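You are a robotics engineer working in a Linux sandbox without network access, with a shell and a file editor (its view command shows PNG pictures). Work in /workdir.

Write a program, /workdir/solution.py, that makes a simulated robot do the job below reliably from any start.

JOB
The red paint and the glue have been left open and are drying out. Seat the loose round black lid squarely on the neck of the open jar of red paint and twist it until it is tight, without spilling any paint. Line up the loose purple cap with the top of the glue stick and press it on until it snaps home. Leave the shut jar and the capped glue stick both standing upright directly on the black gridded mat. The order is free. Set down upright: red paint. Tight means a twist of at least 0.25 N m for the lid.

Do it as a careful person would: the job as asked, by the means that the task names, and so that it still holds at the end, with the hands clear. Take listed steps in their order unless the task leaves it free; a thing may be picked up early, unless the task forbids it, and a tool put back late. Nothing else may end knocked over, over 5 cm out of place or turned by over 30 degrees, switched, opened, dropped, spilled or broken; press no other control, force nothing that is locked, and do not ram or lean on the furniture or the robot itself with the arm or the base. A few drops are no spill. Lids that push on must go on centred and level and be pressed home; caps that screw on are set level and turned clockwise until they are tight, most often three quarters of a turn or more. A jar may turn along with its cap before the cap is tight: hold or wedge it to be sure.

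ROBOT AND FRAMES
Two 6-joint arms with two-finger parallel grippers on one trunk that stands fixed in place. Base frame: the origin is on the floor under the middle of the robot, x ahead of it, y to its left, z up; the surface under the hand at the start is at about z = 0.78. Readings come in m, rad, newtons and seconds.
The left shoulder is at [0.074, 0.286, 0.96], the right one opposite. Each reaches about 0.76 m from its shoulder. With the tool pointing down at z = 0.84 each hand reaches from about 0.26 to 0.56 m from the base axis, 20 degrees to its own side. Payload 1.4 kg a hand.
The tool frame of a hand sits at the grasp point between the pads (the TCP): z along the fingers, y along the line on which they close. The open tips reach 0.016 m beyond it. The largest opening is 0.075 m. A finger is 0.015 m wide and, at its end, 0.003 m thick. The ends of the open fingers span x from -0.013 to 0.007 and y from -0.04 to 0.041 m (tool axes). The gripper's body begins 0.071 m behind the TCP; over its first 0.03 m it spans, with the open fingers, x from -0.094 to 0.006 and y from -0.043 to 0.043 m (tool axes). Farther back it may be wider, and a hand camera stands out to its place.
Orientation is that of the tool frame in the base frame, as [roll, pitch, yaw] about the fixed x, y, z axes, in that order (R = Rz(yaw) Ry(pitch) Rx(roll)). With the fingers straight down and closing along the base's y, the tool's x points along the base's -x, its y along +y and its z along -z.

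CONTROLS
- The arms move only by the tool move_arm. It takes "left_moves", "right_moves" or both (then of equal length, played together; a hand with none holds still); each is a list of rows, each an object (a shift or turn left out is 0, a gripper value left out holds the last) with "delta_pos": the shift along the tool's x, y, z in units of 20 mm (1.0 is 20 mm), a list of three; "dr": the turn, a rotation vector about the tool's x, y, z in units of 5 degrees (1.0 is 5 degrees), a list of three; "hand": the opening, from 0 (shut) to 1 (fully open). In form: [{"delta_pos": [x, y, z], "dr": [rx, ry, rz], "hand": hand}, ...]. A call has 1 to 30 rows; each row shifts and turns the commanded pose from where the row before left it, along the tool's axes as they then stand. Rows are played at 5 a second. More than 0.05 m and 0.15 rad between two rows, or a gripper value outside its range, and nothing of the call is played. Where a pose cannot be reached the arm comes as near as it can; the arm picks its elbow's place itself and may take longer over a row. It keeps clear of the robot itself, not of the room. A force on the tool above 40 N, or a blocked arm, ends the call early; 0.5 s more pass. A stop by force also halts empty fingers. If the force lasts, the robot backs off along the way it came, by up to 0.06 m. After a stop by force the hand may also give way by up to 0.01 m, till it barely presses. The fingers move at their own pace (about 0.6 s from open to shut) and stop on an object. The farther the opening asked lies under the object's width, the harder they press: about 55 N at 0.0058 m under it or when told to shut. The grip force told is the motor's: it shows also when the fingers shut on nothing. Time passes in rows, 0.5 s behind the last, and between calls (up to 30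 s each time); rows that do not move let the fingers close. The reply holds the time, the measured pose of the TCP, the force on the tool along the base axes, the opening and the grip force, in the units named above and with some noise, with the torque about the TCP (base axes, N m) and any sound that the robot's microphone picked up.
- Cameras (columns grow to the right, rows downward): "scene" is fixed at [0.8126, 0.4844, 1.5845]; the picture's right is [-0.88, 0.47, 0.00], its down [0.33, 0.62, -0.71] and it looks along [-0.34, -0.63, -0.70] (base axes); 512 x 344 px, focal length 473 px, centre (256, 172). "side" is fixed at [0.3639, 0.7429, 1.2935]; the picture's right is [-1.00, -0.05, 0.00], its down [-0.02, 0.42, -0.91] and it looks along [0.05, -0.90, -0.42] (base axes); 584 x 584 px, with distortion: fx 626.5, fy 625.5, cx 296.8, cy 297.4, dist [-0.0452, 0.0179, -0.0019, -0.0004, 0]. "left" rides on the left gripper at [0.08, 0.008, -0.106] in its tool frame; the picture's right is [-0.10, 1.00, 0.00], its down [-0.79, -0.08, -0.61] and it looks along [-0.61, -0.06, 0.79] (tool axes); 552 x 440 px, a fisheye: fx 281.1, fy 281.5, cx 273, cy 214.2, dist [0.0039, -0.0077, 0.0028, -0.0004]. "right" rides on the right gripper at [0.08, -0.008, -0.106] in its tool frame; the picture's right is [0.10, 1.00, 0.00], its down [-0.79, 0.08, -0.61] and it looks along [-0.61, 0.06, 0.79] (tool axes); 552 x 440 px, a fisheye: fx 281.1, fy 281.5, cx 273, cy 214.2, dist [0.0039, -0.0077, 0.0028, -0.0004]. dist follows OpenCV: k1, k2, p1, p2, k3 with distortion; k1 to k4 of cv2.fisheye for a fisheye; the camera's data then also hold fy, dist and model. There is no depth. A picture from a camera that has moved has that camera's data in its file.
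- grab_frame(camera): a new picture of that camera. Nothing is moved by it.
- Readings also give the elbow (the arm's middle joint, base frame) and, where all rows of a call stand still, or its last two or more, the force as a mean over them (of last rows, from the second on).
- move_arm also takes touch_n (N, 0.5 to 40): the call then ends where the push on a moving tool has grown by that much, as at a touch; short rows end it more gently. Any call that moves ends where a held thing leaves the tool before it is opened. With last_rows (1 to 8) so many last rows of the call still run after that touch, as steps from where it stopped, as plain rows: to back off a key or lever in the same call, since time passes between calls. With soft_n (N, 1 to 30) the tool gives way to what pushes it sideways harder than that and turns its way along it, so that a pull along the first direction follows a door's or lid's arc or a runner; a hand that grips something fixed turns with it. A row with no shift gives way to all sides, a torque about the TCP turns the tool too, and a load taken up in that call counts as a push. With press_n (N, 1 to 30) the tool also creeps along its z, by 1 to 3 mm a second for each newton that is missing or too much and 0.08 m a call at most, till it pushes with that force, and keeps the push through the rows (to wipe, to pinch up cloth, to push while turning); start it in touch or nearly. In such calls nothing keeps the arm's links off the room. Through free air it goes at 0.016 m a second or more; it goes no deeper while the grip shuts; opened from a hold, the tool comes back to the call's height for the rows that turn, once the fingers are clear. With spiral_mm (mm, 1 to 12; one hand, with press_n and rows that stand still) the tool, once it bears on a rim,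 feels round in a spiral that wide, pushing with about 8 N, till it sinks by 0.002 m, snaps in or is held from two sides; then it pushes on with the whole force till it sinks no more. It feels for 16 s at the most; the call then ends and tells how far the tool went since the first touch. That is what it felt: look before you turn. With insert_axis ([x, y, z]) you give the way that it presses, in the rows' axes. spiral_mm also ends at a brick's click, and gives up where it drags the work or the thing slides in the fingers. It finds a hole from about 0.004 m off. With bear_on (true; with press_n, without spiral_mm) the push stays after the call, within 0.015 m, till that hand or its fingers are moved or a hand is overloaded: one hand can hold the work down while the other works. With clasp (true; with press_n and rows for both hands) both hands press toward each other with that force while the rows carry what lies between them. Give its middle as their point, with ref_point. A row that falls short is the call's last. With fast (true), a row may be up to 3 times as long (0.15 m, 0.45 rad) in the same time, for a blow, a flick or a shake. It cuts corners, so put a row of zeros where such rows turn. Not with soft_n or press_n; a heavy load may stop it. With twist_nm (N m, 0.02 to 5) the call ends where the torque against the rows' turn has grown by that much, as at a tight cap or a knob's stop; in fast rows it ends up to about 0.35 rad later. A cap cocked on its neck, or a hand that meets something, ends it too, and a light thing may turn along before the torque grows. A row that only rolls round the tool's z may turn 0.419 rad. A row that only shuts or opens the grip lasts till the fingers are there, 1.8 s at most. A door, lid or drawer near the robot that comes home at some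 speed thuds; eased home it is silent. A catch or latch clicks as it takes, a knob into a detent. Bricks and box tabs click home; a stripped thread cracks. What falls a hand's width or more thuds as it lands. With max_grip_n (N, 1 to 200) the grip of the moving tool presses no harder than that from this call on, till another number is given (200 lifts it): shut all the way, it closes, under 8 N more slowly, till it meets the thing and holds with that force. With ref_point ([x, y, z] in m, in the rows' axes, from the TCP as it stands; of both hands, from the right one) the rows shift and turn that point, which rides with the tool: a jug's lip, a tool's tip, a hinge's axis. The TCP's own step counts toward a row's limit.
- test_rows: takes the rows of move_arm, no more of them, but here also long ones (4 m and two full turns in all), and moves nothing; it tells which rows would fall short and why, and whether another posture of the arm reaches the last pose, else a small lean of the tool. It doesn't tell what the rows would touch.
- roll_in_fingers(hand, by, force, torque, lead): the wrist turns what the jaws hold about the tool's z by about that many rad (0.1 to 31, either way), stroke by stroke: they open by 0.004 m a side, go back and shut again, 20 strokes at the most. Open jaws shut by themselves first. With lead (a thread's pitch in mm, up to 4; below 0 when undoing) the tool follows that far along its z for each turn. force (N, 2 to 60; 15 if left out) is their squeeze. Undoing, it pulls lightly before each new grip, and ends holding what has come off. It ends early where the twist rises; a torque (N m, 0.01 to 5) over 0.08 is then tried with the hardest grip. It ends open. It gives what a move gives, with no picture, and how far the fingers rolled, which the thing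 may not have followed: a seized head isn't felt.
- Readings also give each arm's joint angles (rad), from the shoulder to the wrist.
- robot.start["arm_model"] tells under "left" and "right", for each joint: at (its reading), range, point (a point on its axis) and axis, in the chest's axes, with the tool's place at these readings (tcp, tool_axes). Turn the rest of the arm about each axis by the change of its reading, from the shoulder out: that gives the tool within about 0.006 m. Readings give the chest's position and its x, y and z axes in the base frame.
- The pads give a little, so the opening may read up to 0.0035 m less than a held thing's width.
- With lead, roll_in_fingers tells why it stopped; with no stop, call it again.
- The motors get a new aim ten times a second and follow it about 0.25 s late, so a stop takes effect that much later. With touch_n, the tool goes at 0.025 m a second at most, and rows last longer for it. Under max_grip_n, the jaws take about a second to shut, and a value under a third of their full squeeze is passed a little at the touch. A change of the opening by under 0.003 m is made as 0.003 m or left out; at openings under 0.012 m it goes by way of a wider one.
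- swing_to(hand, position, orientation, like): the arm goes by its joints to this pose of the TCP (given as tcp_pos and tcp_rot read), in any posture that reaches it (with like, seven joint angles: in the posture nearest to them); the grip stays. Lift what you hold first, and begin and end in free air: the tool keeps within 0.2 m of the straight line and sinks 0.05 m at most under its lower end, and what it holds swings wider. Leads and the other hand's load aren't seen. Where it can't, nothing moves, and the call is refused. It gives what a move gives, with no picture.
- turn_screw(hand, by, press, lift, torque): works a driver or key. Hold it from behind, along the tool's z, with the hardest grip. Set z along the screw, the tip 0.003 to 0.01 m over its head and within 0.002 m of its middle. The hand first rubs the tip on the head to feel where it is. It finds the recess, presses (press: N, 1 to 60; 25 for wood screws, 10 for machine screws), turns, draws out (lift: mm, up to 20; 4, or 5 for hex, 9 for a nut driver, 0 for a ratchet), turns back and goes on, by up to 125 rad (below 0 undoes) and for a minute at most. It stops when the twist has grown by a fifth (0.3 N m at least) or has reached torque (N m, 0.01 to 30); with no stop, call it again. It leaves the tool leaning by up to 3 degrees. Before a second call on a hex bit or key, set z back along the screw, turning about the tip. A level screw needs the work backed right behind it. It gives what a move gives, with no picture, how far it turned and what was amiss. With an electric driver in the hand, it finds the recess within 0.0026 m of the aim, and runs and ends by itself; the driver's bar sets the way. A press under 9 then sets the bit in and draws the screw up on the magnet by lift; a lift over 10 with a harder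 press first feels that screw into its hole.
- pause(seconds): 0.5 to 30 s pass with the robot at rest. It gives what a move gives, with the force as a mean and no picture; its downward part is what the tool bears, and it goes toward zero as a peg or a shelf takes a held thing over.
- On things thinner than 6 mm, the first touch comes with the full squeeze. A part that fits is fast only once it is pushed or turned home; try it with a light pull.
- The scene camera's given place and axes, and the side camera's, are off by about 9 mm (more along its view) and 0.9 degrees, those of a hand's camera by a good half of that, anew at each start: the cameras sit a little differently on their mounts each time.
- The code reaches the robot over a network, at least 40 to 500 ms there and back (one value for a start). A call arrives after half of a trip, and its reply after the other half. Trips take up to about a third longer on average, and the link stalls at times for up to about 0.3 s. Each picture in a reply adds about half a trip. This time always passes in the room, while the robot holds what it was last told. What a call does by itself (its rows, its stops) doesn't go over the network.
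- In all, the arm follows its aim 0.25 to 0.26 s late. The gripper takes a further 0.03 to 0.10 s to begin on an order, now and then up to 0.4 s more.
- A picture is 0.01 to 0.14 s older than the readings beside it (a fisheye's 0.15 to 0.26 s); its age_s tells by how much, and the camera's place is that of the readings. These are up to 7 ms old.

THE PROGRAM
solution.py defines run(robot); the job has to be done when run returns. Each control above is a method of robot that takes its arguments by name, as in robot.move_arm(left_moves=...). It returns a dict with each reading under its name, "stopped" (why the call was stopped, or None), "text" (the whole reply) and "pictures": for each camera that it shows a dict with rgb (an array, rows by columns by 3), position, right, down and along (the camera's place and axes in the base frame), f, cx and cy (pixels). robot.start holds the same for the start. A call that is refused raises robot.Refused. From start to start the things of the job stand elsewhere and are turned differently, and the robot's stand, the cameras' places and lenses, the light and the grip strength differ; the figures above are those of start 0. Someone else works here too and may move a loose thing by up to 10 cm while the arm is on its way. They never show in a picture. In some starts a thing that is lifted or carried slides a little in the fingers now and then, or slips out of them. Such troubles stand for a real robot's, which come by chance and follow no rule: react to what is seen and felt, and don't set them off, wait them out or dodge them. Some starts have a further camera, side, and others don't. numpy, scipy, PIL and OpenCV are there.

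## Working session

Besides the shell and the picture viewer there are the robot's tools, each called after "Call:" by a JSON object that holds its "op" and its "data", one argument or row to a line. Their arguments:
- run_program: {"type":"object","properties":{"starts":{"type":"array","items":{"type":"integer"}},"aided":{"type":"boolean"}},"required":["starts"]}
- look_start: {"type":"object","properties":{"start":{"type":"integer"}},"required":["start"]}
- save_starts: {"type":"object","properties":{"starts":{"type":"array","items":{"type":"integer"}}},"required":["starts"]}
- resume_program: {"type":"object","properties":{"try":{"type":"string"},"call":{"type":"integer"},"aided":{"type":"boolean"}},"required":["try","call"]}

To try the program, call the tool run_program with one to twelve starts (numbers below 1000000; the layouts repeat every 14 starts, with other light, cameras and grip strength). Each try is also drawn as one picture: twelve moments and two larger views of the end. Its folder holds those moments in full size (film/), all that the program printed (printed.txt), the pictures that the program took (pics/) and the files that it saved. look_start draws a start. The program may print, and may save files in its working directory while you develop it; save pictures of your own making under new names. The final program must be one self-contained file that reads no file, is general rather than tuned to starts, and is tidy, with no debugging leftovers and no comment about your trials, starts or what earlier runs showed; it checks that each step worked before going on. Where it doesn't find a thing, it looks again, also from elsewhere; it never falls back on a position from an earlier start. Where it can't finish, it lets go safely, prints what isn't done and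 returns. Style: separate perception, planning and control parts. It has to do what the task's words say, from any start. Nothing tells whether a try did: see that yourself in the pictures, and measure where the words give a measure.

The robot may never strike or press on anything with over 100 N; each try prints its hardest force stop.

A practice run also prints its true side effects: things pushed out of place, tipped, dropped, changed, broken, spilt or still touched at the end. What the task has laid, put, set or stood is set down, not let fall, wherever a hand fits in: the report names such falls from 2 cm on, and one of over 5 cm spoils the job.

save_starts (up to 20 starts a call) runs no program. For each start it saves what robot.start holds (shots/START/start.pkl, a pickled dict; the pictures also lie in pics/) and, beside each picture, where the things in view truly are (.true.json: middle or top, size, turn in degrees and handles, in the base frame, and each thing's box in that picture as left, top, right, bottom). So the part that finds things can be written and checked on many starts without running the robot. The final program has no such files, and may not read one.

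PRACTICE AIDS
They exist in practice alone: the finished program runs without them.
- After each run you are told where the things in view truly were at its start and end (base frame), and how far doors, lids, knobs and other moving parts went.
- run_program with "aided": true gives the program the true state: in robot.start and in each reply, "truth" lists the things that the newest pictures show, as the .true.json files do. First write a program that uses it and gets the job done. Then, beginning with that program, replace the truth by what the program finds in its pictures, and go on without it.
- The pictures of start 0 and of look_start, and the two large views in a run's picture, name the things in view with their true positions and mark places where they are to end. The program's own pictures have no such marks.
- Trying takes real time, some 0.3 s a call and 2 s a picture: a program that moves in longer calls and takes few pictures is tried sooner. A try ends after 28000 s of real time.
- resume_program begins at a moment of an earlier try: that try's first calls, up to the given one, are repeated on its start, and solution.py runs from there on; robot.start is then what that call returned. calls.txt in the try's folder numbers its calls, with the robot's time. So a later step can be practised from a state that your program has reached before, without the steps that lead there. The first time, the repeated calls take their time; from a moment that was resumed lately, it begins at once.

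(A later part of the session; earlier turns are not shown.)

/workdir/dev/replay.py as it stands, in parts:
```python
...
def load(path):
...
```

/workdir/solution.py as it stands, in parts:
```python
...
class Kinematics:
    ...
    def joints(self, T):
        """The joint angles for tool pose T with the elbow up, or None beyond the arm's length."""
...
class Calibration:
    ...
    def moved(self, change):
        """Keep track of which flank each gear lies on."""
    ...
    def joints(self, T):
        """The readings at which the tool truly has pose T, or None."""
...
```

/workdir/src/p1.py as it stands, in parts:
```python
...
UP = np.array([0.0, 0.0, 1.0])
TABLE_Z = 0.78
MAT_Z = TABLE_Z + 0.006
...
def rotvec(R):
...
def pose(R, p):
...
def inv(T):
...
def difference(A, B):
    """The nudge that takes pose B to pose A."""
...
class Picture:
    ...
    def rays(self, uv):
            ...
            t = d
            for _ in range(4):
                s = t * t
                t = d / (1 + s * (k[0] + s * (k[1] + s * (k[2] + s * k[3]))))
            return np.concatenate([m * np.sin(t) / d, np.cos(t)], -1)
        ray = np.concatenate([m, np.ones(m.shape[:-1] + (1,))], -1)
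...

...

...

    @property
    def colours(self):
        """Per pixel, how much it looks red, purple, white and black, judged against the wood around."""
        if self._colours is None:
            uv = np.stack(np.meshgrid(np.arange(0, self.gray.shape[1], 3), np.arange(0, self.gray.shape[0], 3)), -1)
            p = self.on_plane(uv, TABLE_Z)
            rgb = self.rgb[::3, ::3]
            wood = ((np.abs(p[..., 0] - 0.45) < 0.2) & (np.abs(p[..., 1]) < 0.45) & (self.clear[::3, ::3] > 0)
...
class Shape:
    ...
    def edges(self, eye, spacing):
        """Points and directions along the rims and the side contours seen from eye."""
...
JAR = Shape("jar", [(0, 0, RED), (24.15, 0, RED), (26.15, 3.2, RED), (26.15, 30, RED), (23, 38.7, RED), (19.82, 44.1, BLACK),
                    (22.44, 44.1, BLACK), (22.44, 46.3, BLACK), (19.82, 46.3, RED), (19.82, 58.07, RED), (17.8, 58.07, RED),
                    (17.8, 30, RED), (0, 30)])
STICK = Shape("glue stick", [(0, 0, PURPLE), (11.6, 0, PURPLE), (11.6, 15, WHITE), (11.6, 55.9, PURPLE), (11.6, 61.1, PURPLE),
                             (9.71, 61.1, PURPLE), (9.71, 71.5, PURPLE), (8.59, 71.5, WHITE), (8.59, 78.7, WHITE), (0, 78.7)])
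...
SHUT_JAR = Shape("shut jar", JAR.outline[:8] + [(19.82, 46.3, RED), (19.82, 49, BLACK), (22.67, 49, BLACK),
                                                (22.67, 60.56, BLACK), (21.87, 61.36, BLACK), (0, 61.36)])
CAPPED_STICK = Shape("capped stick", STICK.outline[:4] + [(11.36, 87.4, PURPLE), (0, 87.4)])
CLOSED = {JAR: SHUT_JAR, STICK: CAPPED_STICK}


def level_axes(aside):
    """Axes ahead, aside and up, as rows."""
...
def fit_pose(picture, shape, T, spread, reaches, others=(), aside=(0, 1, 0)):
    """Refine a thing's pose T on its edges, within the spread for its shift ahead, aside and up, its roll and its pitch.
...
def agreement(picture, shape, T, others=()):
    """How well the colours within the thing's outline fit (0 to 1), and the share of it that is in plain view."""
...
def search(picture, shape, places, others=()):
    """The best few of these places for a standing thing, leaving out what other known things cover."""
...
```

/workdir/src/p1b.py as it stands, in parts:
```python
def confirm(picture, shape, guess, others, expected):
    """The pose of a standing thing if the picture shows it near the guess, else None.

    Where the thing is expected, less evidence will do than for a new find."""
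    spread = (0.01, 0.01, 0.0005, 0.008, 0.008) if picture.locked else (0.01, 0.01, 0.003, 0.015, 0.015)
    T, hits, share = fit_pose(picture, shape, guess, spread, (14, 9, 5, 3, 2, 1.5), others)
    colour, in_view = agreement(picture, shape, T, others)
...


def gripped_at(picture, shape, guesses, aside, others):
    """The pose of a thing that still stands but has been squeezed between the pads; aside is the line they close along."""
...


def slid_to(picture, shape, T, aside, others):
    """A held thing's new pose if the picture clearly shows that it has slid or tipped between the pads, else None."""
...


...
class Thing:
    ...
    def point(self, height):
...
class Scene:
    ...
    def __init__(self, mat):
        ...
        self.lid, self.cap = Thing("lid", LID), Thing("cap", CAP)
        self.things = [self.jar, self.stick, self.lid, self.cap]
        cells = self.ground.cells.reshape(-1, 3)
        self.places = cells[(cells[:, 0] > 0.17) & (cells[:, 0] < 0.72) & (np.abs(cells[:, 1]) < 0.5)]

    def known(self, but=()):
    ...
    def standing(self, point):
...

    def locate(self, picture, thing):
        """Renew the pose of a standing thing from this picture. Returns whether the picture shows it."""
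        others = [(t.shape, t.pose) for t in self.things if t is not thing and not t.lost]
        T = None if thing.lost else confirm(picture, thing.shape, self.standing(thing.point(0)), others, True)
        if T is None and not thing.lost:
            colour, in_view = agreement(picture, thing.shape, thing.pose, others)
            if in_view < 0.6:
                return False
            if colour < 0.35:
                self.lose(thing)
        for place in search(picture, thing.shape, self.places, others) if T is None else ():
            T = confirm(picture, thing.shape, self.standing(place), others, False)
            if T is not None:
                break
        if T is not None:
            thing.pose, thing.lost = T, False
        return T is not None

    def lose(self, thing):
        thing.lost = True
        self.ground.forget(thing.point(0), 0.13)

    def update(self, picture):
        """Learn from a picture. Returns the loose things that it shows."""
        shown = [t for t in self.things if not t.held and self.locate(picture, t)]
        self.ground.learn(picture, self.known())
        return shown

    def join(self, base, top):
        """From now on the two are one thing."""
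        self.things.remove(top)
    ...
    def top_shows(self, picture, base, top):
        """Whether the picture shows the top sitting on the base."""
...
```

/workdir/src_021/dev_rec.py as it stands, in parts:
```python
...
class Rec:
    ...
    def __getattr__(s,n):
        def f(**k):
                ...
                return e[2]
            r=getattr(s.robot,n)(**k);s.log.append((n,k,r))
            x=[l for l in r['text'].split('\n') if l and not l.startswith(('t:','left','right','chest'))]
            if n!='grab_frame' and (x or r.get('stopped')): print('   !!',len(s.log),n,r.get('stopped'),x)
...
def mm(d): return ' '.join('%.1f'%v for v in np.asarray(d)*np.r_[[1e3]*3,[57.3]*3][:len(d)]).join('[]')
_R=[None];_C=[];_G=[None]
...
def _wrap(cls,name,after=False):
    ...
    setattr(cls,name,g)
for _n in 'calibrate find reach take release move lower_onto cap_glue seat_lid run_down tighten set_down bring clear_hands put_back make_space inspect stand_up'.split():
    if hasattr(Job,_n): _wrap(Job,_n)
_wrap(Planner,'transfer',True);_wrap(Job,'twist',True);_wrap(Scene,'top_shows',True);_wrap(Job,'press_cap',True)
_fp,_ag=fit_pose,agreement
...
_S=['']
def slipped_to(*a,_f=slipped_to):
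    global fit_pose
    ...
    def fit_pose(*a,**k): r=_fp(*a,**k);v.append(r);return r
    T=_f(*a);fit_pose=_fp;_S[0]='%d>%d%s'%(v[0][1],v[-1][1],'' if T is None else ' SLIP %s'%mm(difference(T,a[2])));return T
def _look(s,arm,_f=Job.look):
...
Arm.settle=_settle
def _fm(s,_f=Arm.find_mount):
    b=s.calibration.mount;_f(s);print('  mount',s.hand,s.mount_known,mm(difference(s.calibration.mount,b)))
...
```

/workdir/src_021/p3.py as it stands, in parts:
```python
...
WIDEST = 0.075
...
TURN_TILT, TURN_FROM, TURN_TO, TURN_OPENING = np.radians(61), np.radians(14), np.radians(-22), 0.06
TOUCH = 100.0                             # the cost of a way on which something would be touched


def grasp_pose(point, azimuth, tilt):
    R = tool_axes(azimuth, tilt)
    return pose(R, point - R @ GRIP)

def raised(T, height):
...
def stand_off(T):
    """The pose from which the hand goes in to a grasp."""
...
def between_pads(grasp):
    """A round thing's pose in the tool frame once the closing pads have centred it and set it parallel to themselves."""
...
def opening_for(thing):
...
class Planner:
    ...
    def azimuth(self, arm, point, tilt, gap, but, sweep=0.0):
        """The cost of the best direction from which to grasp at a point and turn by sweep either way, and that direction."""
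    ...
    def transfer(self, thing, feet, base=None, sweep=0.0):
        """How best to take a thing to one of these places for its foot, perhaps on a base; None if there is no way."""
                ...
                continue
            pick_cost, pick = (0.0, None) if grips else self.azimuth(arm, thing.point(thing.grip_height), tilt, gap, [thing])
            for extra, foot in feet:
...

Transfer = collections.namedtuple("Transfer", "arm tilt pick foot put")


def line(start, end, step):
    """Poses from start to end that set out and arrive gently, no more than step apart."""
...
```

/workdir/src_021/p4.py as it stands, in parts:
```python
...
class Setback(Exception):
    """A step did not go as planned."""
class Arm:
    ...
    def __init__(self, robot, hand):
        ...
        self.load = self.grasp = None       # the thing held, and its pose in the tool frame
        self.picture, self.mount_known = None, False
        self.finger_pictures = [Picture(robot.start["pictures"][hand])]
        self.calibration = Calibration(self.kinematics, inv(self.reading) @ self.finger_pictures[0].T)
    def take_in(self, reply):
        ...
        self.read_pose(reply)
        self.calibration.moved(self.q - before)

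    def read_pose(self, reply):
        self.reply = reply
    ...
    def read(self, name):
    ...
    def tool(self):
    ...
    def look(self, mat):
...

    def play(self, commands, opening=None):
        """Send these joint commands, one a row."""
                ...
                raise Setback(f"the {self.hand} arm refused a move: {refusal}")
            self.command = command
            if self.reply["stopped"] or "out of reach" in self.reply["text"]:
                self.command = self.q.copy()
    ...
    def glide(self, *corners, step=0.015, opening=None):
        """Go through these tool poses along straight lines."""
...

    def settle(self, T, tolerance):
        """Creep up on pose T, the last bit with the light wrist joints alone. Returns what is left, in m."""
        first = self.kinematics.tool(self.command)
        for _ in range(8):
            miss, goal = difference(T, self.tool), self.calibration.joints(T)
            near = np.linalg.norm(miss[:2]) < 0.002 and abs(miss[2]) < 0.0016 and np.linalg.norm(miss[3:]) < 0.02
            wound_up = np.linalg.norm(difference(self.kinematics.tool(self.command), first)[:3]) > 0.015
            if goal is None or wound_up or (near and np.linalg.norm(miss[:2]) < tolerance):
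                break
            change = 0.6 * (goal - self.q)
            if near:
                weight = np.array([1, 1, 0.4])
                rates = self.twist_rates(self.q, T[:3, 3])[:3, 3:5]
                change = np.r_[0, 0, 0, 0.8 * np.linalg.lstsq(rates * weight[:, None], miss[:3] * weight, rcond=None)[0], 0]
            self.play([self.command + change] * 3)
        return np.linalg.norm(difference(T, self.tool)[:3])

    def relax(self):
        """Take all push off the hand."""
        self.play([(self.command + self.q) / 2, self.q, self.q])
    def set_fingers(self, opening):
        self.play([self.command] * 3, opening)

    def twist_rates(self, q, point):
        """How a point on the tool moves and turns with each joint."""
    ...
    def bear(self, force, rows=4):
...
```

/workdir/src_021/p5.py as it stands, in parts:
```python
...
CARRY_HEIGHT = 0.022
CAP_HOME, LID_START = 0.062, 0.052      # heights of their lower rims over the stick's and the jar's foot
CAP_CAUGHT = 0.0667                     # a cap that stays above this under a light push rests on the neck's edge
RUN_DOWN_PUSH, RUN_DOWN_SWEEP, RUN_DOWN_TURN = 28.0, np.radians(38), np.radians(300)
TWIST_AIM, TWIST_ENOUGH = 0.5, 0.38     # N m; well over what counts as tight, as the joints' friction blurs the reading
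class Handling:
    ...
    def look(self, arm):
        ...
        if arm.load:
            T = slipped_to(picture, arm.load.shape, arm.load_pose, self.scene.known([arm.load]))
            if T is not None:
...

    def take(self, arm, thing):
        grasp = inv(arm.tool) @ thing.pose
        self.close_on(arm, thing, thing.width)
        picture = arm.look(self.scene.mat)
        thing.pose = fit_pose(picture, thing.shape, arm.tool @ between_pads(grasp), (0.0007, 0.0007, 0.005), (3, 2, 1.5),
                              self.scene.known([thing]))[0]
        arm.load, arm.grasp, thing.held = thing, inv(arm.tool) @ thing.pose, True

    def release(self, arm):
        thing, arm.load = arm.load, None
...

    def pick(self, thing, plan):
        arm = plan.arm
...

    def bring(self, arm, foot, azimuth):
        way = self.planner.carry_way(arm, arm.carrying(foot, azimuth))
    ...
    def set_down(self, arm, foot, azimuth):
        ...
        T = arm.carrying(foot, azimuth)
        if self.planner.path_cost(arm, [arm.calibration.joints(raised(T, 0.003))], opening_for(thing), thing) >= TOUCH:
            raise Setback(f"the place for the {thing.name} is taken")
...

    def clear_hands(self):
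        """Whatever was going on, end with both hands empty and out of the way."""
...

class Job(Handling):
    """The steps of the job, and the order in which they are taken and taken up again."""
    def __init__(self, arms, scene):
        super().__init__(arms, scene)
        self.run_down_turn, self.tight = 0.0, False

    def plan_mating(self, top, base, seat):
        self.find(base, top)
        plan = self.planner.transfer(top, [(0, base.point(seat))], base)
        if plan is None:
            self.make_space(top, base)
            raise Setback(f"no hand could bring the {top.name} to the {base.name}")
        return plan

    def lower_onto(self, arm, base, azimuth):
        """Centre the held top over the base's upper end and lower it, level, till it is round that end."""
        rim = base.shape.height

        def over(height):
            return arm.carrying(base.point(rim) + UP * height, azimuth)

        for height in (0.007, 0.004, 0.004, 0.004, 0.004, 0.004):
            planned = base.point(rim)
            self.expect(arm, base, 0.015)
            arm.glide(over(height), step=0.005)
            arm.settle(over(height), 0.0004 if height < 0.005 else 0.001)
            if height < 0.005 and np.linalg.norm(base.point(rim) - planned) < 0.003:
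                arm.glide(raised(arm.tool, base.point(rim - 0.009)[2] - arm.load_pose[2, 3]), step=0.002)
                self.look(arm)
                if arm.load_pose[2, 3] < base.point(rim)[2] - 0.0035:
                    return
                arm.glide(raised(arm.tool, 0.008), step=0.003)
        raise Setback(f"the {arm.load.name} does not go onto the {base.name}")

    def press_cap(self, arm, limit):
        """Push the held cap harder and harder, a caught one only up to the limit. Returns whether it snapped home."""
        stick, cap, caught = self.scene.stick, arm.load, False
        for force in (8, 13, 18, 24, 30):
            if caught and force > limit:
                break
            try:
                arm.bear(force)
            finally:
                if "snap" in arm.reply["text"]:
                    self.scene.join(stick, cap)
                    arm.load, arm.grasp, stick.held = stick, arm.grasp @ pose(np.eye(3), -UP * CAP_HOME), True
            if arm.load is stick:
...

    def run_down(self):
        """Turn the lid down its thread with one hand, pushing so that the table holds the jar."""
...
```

```bash
cd /workdir && python3 - <<'E'
def sub(path,old,new,count=1):
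    s=open(path).read();assert s.count(old)>=1,(path,old[:60]);open(path,'w').write(s.replace(old,new,count))
def between(path,a,b,new):
    s=open(path).read();i=s.index(a);j=s.index(b,i) if b else len(s);open(path,'w').write(s[:i]+new+s[j:])
p='src/p1b.py'
between(p,'def gripped_at','def slid_to','''def gripped_at(picture, shape, T, aside, others):
    """The pose of a thing that still stands near T, squeezed between pads that close along aside."""
    return fit_pose(picture, shape, T, (0.0015, 0.0005, 0.0004, 0.003, 0.003), (5, 3, 2, 1.5), others, aside)[0]


''')
sub(p,'''    spread = (0.01, 0.01, 0.0005, 0.008, 0.008) if picture.locked else (0.01, 0.01, 0.003, 0.015, 0.015)
''','''    exact = picture.locked and guess[2, 3] <= MAT_Z
    spread = (0.01, 0.01, 0.0005, 0.008, 0.008) if exact else (0.01, 0.01, 0.003, 0.015, 0.015)
''')
sub(p,'''    @property
    def grip_height(self):''','''    @property
    def perched(self):
        """Whether it sits loosely on its base."""
        return not self.held and self.pose[2, 3] > TABLE_Z + 0.04

    @property
    def grip_height(self):''')
sub(p,'''        self.things = [self.jar, self.stick, self.lid, self.cap]
''','''        self.things = [self.jar, self.stick, self.lid, self.cap]
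        self.perches = {self.lid: (self.jar, LID_START), self.cap: (self.stick, 0.068)}
''')
between(p,'    def locate(','    def lose(','''    def locate(self, picture, thing):
        """Renew the pose of a standing thing from this picture. Returns whether the picture shows it."""
        others = [(t.shape, t.pose) for t in self.things if t is not thing and not t.lost]
        T = None
        if not thing.lost:
            T = confirm(picture, thing.shape, thing.pose if thing.perched else self.standing(thing.point(0)), others, True)
        if T is None and not thing.lost:
            colour, in_view = agreement(picture, thing.shape, thing.pose, others)
            if in_view < 0.6:
                return False
            if colour < 0.35:
                self.lose(thing)
        for guess in self.guesses(picture, thing, others) if T is None else ():
            T = confirm(picture, thing.shape, guess, others, False)
            if T is not None:
                break
        if T is not None:
            thing.pose, thing.lost = T, False
        return T is not None

    def guesses(self, picture, thing, others):
        """Poses in which this picture may show a thing that is not where it was."""
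        found = [self.standing(place) for place in search(picture, thing.shape, self.places, others)]
        base, height = self.perches.get(thing, (None, 0))
        if base is not None and not base.lost:
            perch = base.pose @ pose(np.eye(3), UP * height)
            found += [perch] if agreement(picture, thing.shape, perch, others)[0] > 0.6 else []
        return found

''')
sub('src/p1.py','''CLOSED = {JAR: SHUT_JAR, STICK: CAPPED_STICK}
''','''CLOSED = {JAR: SHUT_JAR, STICK: CAPPED_STICK}
CAP_HOME, LID_START = 0.062, 0.052      # heights of their lower rims over the stick's and the jar's foot
''')
p='src/p3.py'
sub(p,'''Transfer = collections.namedtuple("Transfer", "arm tilt pick foot put")


''','''class Aim:
    """Where to hold a top over its base, given how unsure the eye is and where the top has been caught so far."""

    STEP = 0.0002

    def __init__(self, aside, tilt, play):
        self.offsets = np.stack(np.indices((41, 41)) - 20, -1) * self.STEP @ level_axes(aside)[:2]
        doubt = np.array([0.0006 + 0.001 * np.tan(abs(tilt)), 0.0004]) + 0.3 * play
        spread = ((self.offsets @ level_axes(aside)[:2].T / doubt) ** 2).sum(-1)
        self.belief, self.play = (1 + spread / 4) ** -3, play

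    def best(self):
        chance = cv2.GaussianBlur(self.belief, (0, 0), self.play / self.STEP)
        return self.offsets[np.unravel_index(chance.argmax(), chance.shape)]

    def caught_at(self, offset, play):
        self.belief *= 1 - 0.85 * np.exp(-(np.linalg.norm((self.offsets - offset)[..., :2], axis=-1) / (1.3 * play)) ** 2)


''')
sub(p,'''TOUCH = 100.0                             # the cost of a way on which something would be touched
''','''TOUCH = 100.0                             # the cost of a way on which something would be touched

Transfer = collections.namedtuple("Transfer", "arm tilt pick foot put")
Edge = collections.namedtuple("Edge", "height play")    # where a top may be caught, and how far off it still gets past
JAR_RIM, GLUE_TOP, STICK_NECK = Edge(JAR.height, 0.001), Edge(STICK.height, 0.0013), Edge(0.0715, 0.0005)
''')
p='src/p4.py'
sub(p,'''        self.picture, self.mount_known = None, False
''','''        self.picture, self.mount_known, self.heard_snap = None, False, False
''')
sub(p,'''        self.calibration.moved(self.q - before)
''','''        self.calibration.moved(self.q - before)
        self.heard_snap |= "snap" in reply["text"]
''')
sub(p,'''    @property
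    def load_pose(self):''','''    @property
    def aside(self):
        """The line along which the fingers close."""
        return self.tool[:3, 1]

    @property
    def load_pose(self):''')
between(p,'    def play(','            try:','''    def rows_to(self, command, last):
        """The rows that take the commanded pose from that of the last joint command to that of this one."""
        step = inv(self.kinematics.tool(last)) @ self.kinematics.tool(command)
        shift, turn = step[:3, 3], rotvec(step[:3, :3])
        if np.linalg.norm(shift) > 0.045 or np.linalg.norm(turn) > 0.14:
            return self.rows_to((last + command) / 2, last) + self.rows_to(command, (last + command) / 2)
        return [(command, {"delta_pos": (shift / 0.02).tolist(), "dr": (np.degrees(turn) / 5).tolist()})]

    def play(self, commands, opening=None):
        """Send these joint commands, one a row."""
        steps = [step for pair in zip(commands, [self.command] + commands) for step in self.rows_to(*pair)]
        fingers = {} if opening is None else {"hand": opening / WIDEST}
        for first in range(0, len(steps), 30):
            rows = [{**row, **fingers} for _, row in steps[first:first + 30]]
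''')
sub(p,'''            self.command = command
            if self.reply''','''            self.command = steps[first + len(rows) - 1][0]
            if self.reply''')
between(p,'    def settle(','    def relax(','''    def settle(self, T, tolerance):
        """Creep up on pose T, the last bit with the light wrist joints alone. Returns what is left, in m."""
        for _ in range(7):
            miss, goal = difference(T, self.tool), self.calibration.joints(T)
            near = np.linalg.norm(miss[:2]) < 0.0025 and abs(miss[2]) < 0.0022 and np.linalg.norm(miss[3:]) < 0.02
            push = self.command - self.q
            if goal is None or np.abs(push).max() > 0.05 or (near and np.linalg.norm(miss[:2]) < tolerance):
                break
            wanted = goal - self.q
            if near:
                weight = np.array([1, 1, 0.25])
                rates = self.twist_rates(self.q, T[:3, 3])[:3, 3:5]
                wanted = np.r_[0, 0, 0, np.linalg.lstsq(rates * weight[:, None], miss[:3] * weight, rcond=None)[0], 0]
            way = np.sign(wanted) * (np.abs(wanted) > (0.0006 if near else 0.002))
            push = np.where(way, way * np.maximum(way * push, 0.7 * self.TRAIL) + 0.55 * wanted, 0.6 * push)
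            self.play([self.q + push] * 3)
        return np.linalg.norm(difference(T, self.tool)[:3])

''')
sub(p,"        self.play([self.command] * 3, opening)","        self.play([(self.command + self.q) / 2] * 3, opening)")

p='src/p5.py'
sub(p,'''CAP_HOME, LID_START = 0.062, 0.052      # heights of their lower rims over the stick's and the jar's foot
CAP_CAUGHT = 0.0667                     # a cap that stays above this under a light push rests on the neck's edge
''','')
sub(p,"T = slipped_to(picture, arm.load.shape, arm.load_pose, self.scene.known([arm.load]))","T = slid_to(picture, arm.load.shape, arm.load_pose, arm.aside, self.scene.known([arm.load]))")
between(p,'    def take(','    def release(','''    def take(self, arm, thing):
        self.close_on(arm, thing, thing.width)
        grasp = between_pads(inv(arm.tool) @ thing.pose)
        picture = arm.look(self.scene.mat)
        thing.pose = gripped_at(picture, thing.shape, arm.tool @ grasp, arm.aside, self.scene.known([thing]))
        arm.load, arm.grasp, thing.held = thing, inv(arm.tool) @ thing.pose, True

''')
between(p,'    def pick(','    def bring(','''    def grip(self, thing, plan):
        self.make_room_for(plan.arm)
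        self.reach(plan.arm, thing, thing.grip_height, plan.pick, plan.tilt, opening_for(thing))
        self.take(plan.arm, thing)

    def pick(self, thing, plan):
        self.grip(thing, plan)
        plan.arm.glide(raised(plan.arm.tool, CARRY_HEIGHT), step=0.008)
        self.look(plan.arm)

''')
sub(p,"arm.calibration.joints(raised(T, 0.003))], opening_for(thing), thing)","arm.calibration.joints(raised(T, 0.009))], opening_for(thing), thing)")
between(p,'    def clear_hands(','class Job','''    def lay_down(self, arm):
        """Lower the held thing, right where it is, onto whatever is under it and let go."""
        for _ in range(25):
            if arm.calibration.tool(arm.command)[2, 3] < arm.tool[2, 3] - 0.012:
                break
            lower = arm.calibration.joints(raised(arm.calibration.tool(arm.command), -0.006))
            arm.play([arm.command if lower is None else lower] * 2)
        arm.relax()
        thing = arm.load
        self.release(arm)
        self.scene.lose(thing)

    def clear_hands(self, with_care):
        """Whatever was going on, end with both hands empty and out of the way."""
        for arm in self.arms:
            if arm.load_gone:
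                thing, arm.load = arm.load, None
                thing.pose, thing.held = self.scene.standing(arm.tool[:3, 3]), False
                self.scene.lose(thing)
        for arm in sorted(self.arms, key=lambda a: -a.tool[2, 3]):
            arm.relax()
            if arm.load:
                self.put_back(arm) if with_care else self.lay_down(arm)
            if arm.tool[2, 3] < TABLE_Z + 0.12:
                arm.set_fingers(min(WIDEST, arm.gap + 0.012))
                arm.glide(stand_off(arm.tool), step=0.01)
        for arm in self.arms:
            self.park(arm)


''')
sub(p,"self.run_down_turn, self.tight = 0.0, False","self.full_pushes, self.run_down_turn, self.tight = 0, 0.0, False")
between(p,'    def plan_mating(','    def run_down(','''    def plan_mating(self, top, base, seat):
        self.find(base, top)
        plan = self.planner.transfer(top, [(0, base.point(seat))], base)
        if plan is None:
            self.make_space(top, base)
            raise Setback(f"no hand could bring the {top.name} to the {base.name}")
        return plan

    def lower_onto(self, arm, base, edge, offset, azimuth):
        """Hold the top level just over this edge of its base, this far off the middle, and lower it gently."""
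        def over():
            return arm.carrying(base.point(edge.height) + offset + UP * 0.0038, azimuth)

        arm.glide(over(), step=0.004)
        self.expect(arm, base, 0.008)
        if arm.settle(over(), 0.0003) > 0.003:
            arm.settle(over(), 0.0003)
        arm.glide(raised(arm.tool, -self.depth_left(arm, base, base.shape.height - 0.009)), step=0.002)

    @staticmethod
    def depth_left(arm, base, height):
        """How far the held top's rim is over this height on its base."""
        return arm.load_pose[2, 3] - base.point(height)[2]

    def mate(self, top, base, seat, edges, push):
        """Put a top on its base and push it; where it is caught on an edge, try a little aside. Returns the arm."""
        plan = self.plan_mating(top, base, seat)
        arm = plan.arm
        if top.perched:
            self.grip(top, plan)
        else:
            self.pick(top, plan)
            self.bring(arm, base.point(base.shape.height + 0.016), plan.put)
            self.expect(arm, base, 0.015)
            self.lower_onto(arm, base, edges[0], np.zeros(3), plan.put)
        aim = Aim(arm.aside, plan.tilt, edges[-1].play)
        for tries in range(12):
            offset = arm.load_pose[:3, 3] - base.point(edges[-1].height)
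            if self.depth_left(arm, base, edges[0].height) > -0.0035:
                edge = edges[0]
            elif push(arm, tries):
                return arm
            else:
                edge = edges[-1]
            aim.caught_at(offset, edge.play)
            self.lower_onto(arm, base, edge, aim.best(), plan.put)
        raise Setback(f"the {top.name} does not go onto the {base.name}")

    def push_cap(self, arm, tries):
        """Push the held cap harder and harder till it snaps. Returns False where it rests on the edge of the neck."""
        for force in (8, 13, 18, 24, 30):
            arm.bear(force)
            if arm.heard_snap:
                arm.bear(min(force + 3, 20))
                break
            caught = self.depth_left(arm, self.scene.stick, STICK_NECK.height) > -0.0025 - 0.00025 * force
            if caught and force >= (13 if tries < 5 else 18):
                arm.bear(0)
                return False
        else:
            self.full_pushes += 1
        arm.bear(0)
        return True

    def cap_glue(self):
        stick, cap = self.scene.stick, self.scene.cap
        arm = self.mate(cap, stick, CAP_HOME, [GLUE_TOP, STICK_NECK], self.push_cap)
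        self.release(arm)
        self.note_snap()
        self.withdraw(arm)
        self.expect(arm, stick, 0.015)
        if stick.shape is not CAPPED_STICK:
            raise Setback("the cap did not snap")

    def note_snap(self):
        """The cap is home once it has been heard to snap, or has twice gone no deeper under the hardest push."""
        stick, cap = self.scene.stick, self.scene.cap
        if cap in self.scene.things and (any(arm.heard_snap for arm in self.arms) or self.full_pushes > 1):
            self.scene.join(stick, cap)
            for arm in self.arms:
                if arm.load is cap:
                    arm.load, arm.grasp, stick.held = stick, arm.grasp @ pose(np.eye(3), -UP * CAP_HOME), True

    @staticmethod
    def push_lid(arm, _):
        arm.bear(8)
        arm.bear(0)
        return True

    def seat_lid(self):
        jar, lid = self.scene.jar, self.scene.lid
        arm = self.mate(lid, jar, LID_START, [JAR_RIM], self.push_lid)
        self.release(arm)
        self.withdraw(arm)
        if not self.scene.top_shows(arm.look(self.scene.mat), jar, lid):
            self.scene.lose(lid)
            raise Setback("the lid does not sit on the jar")
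        self.scene.join(jar, lid)

''')
sub(p,'''        for _ in range(4):
            try:
                self.clear_hands()
                break''','''        for tries in range(6):
            try:
                self.note_snap()
                self.clear_hands(with_care=tries < 3)
                break''')
sub('src/p3.py',"pick_cost, pick = (0.0, None) if grips else self.azimuth(arm, thing.point(thing.grip_height), tilt, gap, [thing])","pick_cost, pick = (0.0, None) if grips else self.azimuth(arm, thing.point(thing.grip_height), tilt, gap, [thing])")
p='src/dev_rec.py'
sub(p,"def slipped_to(*a,_f=slipped_to):","def slid_to(*a,_f=slid_to):")
sub(p,"_S[0]='%d>%d%s'%(v[0][1],v[-1][1],","_S[0]='%d>%d/%d%s'%(v[0][1],v[1][1],v[2][1],")
sub(p,"_wrap(Job,'press_cap',True)","_wrap(Job,'push_cap',True)")
sub(p,"lower_onto cap_glue","lay_down cap_glue")
sub(p,"def _fm(","""def _lo(s,arm,base,edge,offset,az,_f=Job.lower_onto):
    _f(s,arm,base,edge,offset,az);A=level_axes(arm.aside)
    print('  lower',len(_R[0].log),arm.load.name,'tilt %.0f edge %.1f aim'%(np.degrees(arm.tilt),edge.height*1e3),mm(A@offset),'got',mm(A@(arm.load_pose[:3,3]-base.point(edge.height))))
Job.lower_onto=_lo
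def _fm(""")
sub(p,"r=getattr(s.robot,n)(**k);s.log.append((n,k,r))","r=getattr(s.robot,n)(**k);s.log.append((n,k,r))")
sub(p,"not l.startswith(('t:','left','right','chest'))","not l.startswith(('t:','left','right','chest','stops so far'))")
E
./mk.sh dev_rec.py && python3 - <<'E'
import sys;sys.path.insert(0,'/workdir')
import solution as S,numpy as np
for tilt,play in((.14,.0005),(.6,.0005),(.2,.001)):
    a=S.Aim(np.array([0,1.,0]),tilt,play);o=[]
    for i in range(12): b=a.best();o.append(tuple(np.round(b[:2]*1e3,1).tolist()));a.caught_at(b,play)
    print(o)
E
```

```text
[(0.0, 0.0), (-0.4, 0.0), (0.8, 0.0), (-1.0, 0.0), (0.6, -0.2), (0.0, 0.6), (-0.4, -0.8), (1.4, 0.2), (-1.4, 0.2), (0.8, -0.8), (0.6, 0.8), (-0.8, 0.8)]
[(0.0, 0.0), (-1.0, 0.0), (1.0, 0.0), (0.0, 0.0), (-1.6, 0.0), (1.6, 0.0), (-0.4, -0.4), (0.6, 0.6), (-2.2, 0.0), (2.2, 0.0), (0.8, -0.6), (-0.8, 0.6)]
[(0.0, 0.0), (0.0, 0.0), (-1.0, 0.0), (1.4, 0.0), (-1.6, 0.0), (1.4, 0.0), (-0.2, -1.0), (0.0, 1.4), (-2.8, 0.0), (2.8, 0.0), (1.2, -1.4), (-1.6, 1.2)]
```

```bash
cd /workdir && wc -l src/*.py dev_rec.py && cat src/p1.py
```

```text
   103 src/dev_rec.py
   599 src/p1.py
   180 src/p1b.py
   142 src/p2.py
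   256 src/p3.py
   180 src/p4.py
   486 src/p5.py
    33 src/x1.py
    44 src/x2.py
    51 src/x3.py
    22 src/x4.py
    41 src/x5.py
    15 src/x6.py
    53 src/x7.py
    34 src/x8.py
    55 src/x9.py
    30 src/x_common.py
  2324 totalwc: dev_rec.py: No such file or directory
```

```bash
cd /workdir && cat src/p1b.py
```

```text
def confirm(picture, shape, guess, others, expected):
    """The pose of a standing thing if the picture shows it near the guess, else None.

    Where the thing is expected, less evidence will do than for a new find."""
    exact = picture.locked and guess[2, 3] <= MAT_Z
    spread = (0.01, 0.01, 0.0005, 0.008, 0.008) if exact else (0.01, 0.01, 0.003, 0.015, 0.015)
    T, hits, share = fit_pose(picture, shape, guess, spread, (14, 9, 5, 3, 2, 1.5), others)
    colour, in_view = agreement(picture, shape, T, others)
    plain = len(set(shape.colour)) == 1
    if expected:
        shown = hits >= 15 and share > (0.15 if hits >= 60 else 0.5 if plain and colour < 0.8 else 0.3) and colour > 0.4 and in_view > 0.3
    else:
        shown = hits >= (20 if plain else 30) and share > (0.62 if plain else 0.4) and colour > 0.5 and in_view > 0.55
    return T if shown else None


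def gripped_at(picture, shape, T, aside, others):
    """The pose of a thing that still stands near T, squeezed between pads that close along aside."""
    return fit_pose(picture, shape, T, (0.0015, 0.0005, 0.0004, 0.003, 0.003), (5, 3, 2, 1.5), others, aside)[0]


def slid_to(picture, shape, T, aside, others):
    """A held thing's new pose if the picture clearly shows that it has slid or tipped between the pads, else None."""
    stayed = fit_pose(picture, shape, T, (0.0004, 0.0004, 0.0004, 0.003, 0.005), (2, 1.5), others, aside)
    fits = [fit_pose(picture, shape, T, (0.003, 0.0003, 0.003, 0.002, pitch), (14, 9, 5, 3, 2, 1.5), others, aside)
            for pitch in (0.01, 0.12)]
    moved = fits[fits[1][1] > 1.2 * fits[0][1] + 5]
    return moved[0] if moved[1] > 1.6 * stayed[1] + 12 else None


class Ground:
    """A map of where the table and the mat look bare, by the vote of all pictures."""

    CELL = 0.005
    CORNER = np.array([0.1, -0.7])
    CLUTTER_HEIGHT = 0.045

    def __init__(self, mat):
        self.mat = mat
        xy = self.CORNER + np.stack(np.indices((190, 280)), -1) * self.CELL
        self.cells = np.dstack([xy, self.height(xy)])
        self.on_mat, self.on_table = self.inset(xy) > 0.008, self.inset(xy) < -0.012
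        self.votes, self.bare_votes = np.zeros((2, 190, 280))
        self.free = np.zeros((190, 280), np.float32)

    def inset(self, points):
        """How far inside the mat's rim these points lie."""
        return (MAT_HALF - np.abs((points[..., :2] - self.mat[:2, 3]) @ self.mat[:2, :2])).min(-1)

    def height(self, points):
        return np.where(self.inset(points) > 0, MAT_Z, TABLE_Z)

    def learn(self, picture, things):
        """Bare table shows as wood, bare mat as one dark tone between its lines; the job's things don't count as clutter."""
        uv, offset = picture.project(self.cells), picture.T[:3, 3] - self.cells
        steepness = offset[..., 2] / np.linalg.norm(offset, axis=-1)
        detail = np.minimum(steepness ** 2 / offset[..., 2], 4)
        seen = sample(picture.clear_of(things), uv) > 0.99
        table, mat = seen & self.on_table, seen & self.on_mat & (detail > 1.5) & (steepness > 0.45) & picture.locked
        bare = sample(np.float32((woodness(picture) > 0.45) & (picture.colours.sum(-1) < 0.4)), uv) > 0.9
        if mat.sum() > 100:
            rgb = sample(cv2.morphologyEx(cv2.GaussianBlur(picture.rgb, (0, 0), 0.6), cv2.MORPH_OPEN, np.ones((5, 5))), uv)[mat]
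            tone = np.c_[rgb.mean(1), rgb[:, :2] - rgb[:, 2:]]
            tone -= np.median(tone, 0)
            bare[mat] = (tone[:, 0] < 40) & (np.abs(tone[:, 1:]).max(1) < 10)
        weight = detail ** 2 * (table | (mat & (mat.sum() > 100)))
        self.votes += weight
        self.bare_votes += weight * bare
        clutter = (self.on_mat | self.on_table) & (self.bare_votes <= self.votes * np.where(self.on_mat, 0.6, 0.25))
        for shape, T in things:
            clutter &= np.linalg.norm(self.cells[..., :2] - T[:2, 3], axis=-1) > shape.radius + 0.02
        specks = cv2.boxFilter(clutter.astype(np.uint8), -1, (3, 3), normalize=False) < 4
        self.free = cv2.distanceTransform(np.uint8(specks | ~clutter), cv2.DIST_L2, 5) * self.CELL

    def forget(self, point, radius):
        """Let the next pictures outvote the earlier ones round this point."""
        near = np.linalg.norm(self.cells[..., :2] - point[:2], axis=-1) < radius
        for votes in (self.bare_votes, self.votes):
            votes[near] *= 0.01

    def room(self, points):
        """The level distance from these points to the nearest clutter."""
        return sample(self.free, ((points[..., :2] - self.CORNER) / self.CELL)[..., ::-1])


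class Thing:
    """A thing of the job and the pose it was last seen in."""

    GRIP_HEIGHTS = {JAR: 0.022, SHUT_JAR: 0.0575, STICK: 0.045, CAPPED_STICK: 0.048, LID: 0.011, CAP: 0.017}

    def __init__(self, name, shape):
        self.name, self.shape = name, shape
        self.pose, self.lost, self.held = None, True, False
        self.times_moved = 0

    def point(self, height):
        return apply(self.pose, UP * height)

    @property
    def perched(self):
        """Whether it sits loosely on its base."""
        return not self.held and self.pose[2, 3] > TABLE_Z + 0.04

    @property
    def grip_height(self):
        return self.GRIP_HEIGHTS[self.shape]

    @property
    def width(self):
        return 2 * np.interp(self.grip_height, self.shape.z[1:-1], self.shape.r[1:-1])


class Scene:
    """What is known of the table: the mat, the things of the job and the clutter."""

    def __init__(self, mat):
        self.mat, self.ground = mat, Ground(mat)
        self.jar, self.stick = Thing("paint jar", JAR), Thing("glue stick", STICK)
        self.lid, self.cap = Thing("lid", LID), Thing("cap", CAP)
        self.things = [self.jar, self.stick, self.lid, self.cap]
        self.perches = {self.lid: (self.jar, LID_START), self.cap: (self.stick, 0.068)}
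        cells = self.ground.cells.reshape(-1, 3)
        self.places = cells[(cells[:, 0] > 0.17) & (cells[:, 0] < 0.72) & (np.abs(cells[:, 1]) < 0.5)]

    def known(self, but=()):
        return [(t.shape, t.pose) for t in self.things if t.pose is not None and t not in but]

    def standing(self, point):
        return pose(np.eye(3), [point[0], point[1], float(self.ground.height(point))])

    def locate(self, picture, thing):
        """Renew the pose of a standing thing from this picture. Returns whether the picture shows it."""
        others = [(t.shape, t.pose) for t in self.things if t is not thing and not t.lost]
        T = None
        if not thing.lost:
            T = confirm(picture, thing.shape, thing.pose if thing.perched else self.standing(thing.point(0)), others, True)
        if T is None and not thing.lost:
            colour, in_view = agreement(picture, thing.shape, thing.pose, others)
            if in_view < 0.6:
                return False
            if colour < 0.35:
                self.lose(thing)
        for guess in self.guesses(picture, thing, others) if T is None else ():
            T = confirm(picture, thing.shape, guess, others, False)
            if T is not None:
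                break
        if T is not None:
            thing.pose, thing.lost = T, False
        return T is not None

    def guesses(self, picture, thing, others):
        """Poses in which this picture may show a thing that is not where it was."""
        found = [self.standing(place) for place in search(picture, thing.shape, self.places, others)]
        base, height = self.perches.get(thing, (None, 0))
        if base is not None and not base.lost:
            perch = base.pose @ pose(np.eye(3), UP * height)
            found += [perch] if agreement(picture, thing.shape, perch, others)[0] > 0.6 else []
        return found

    def lose(self, thing):
        thing.lost = True
        self.ground.forget(thing.point(0), 0.13)

    def update(self, picture):
        """Learn from a picture. Returns the loose things that it shows."""
        shown = [t for t in self.things if not t.held and self.locate(picture, t)]
        self.ground.learn(picture, self.known())
        return shown

    def join(self, base, top):
        """From now on the two are one thing."""
        self.things.remove(top)
        base.shape = CLOSED[base.shape]

    def top_shows(self, picture, base, top):
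        """Whether the picture shows the top sitting on the base."""
        seat = base.pose @ pose(np.eye(3), UP * (CLOSED.get(base.shape, base.shape).height - top.shape.height))
        return agreement(picture, top.shape, seat, self.known([base, top]))[0] > 0.4
```

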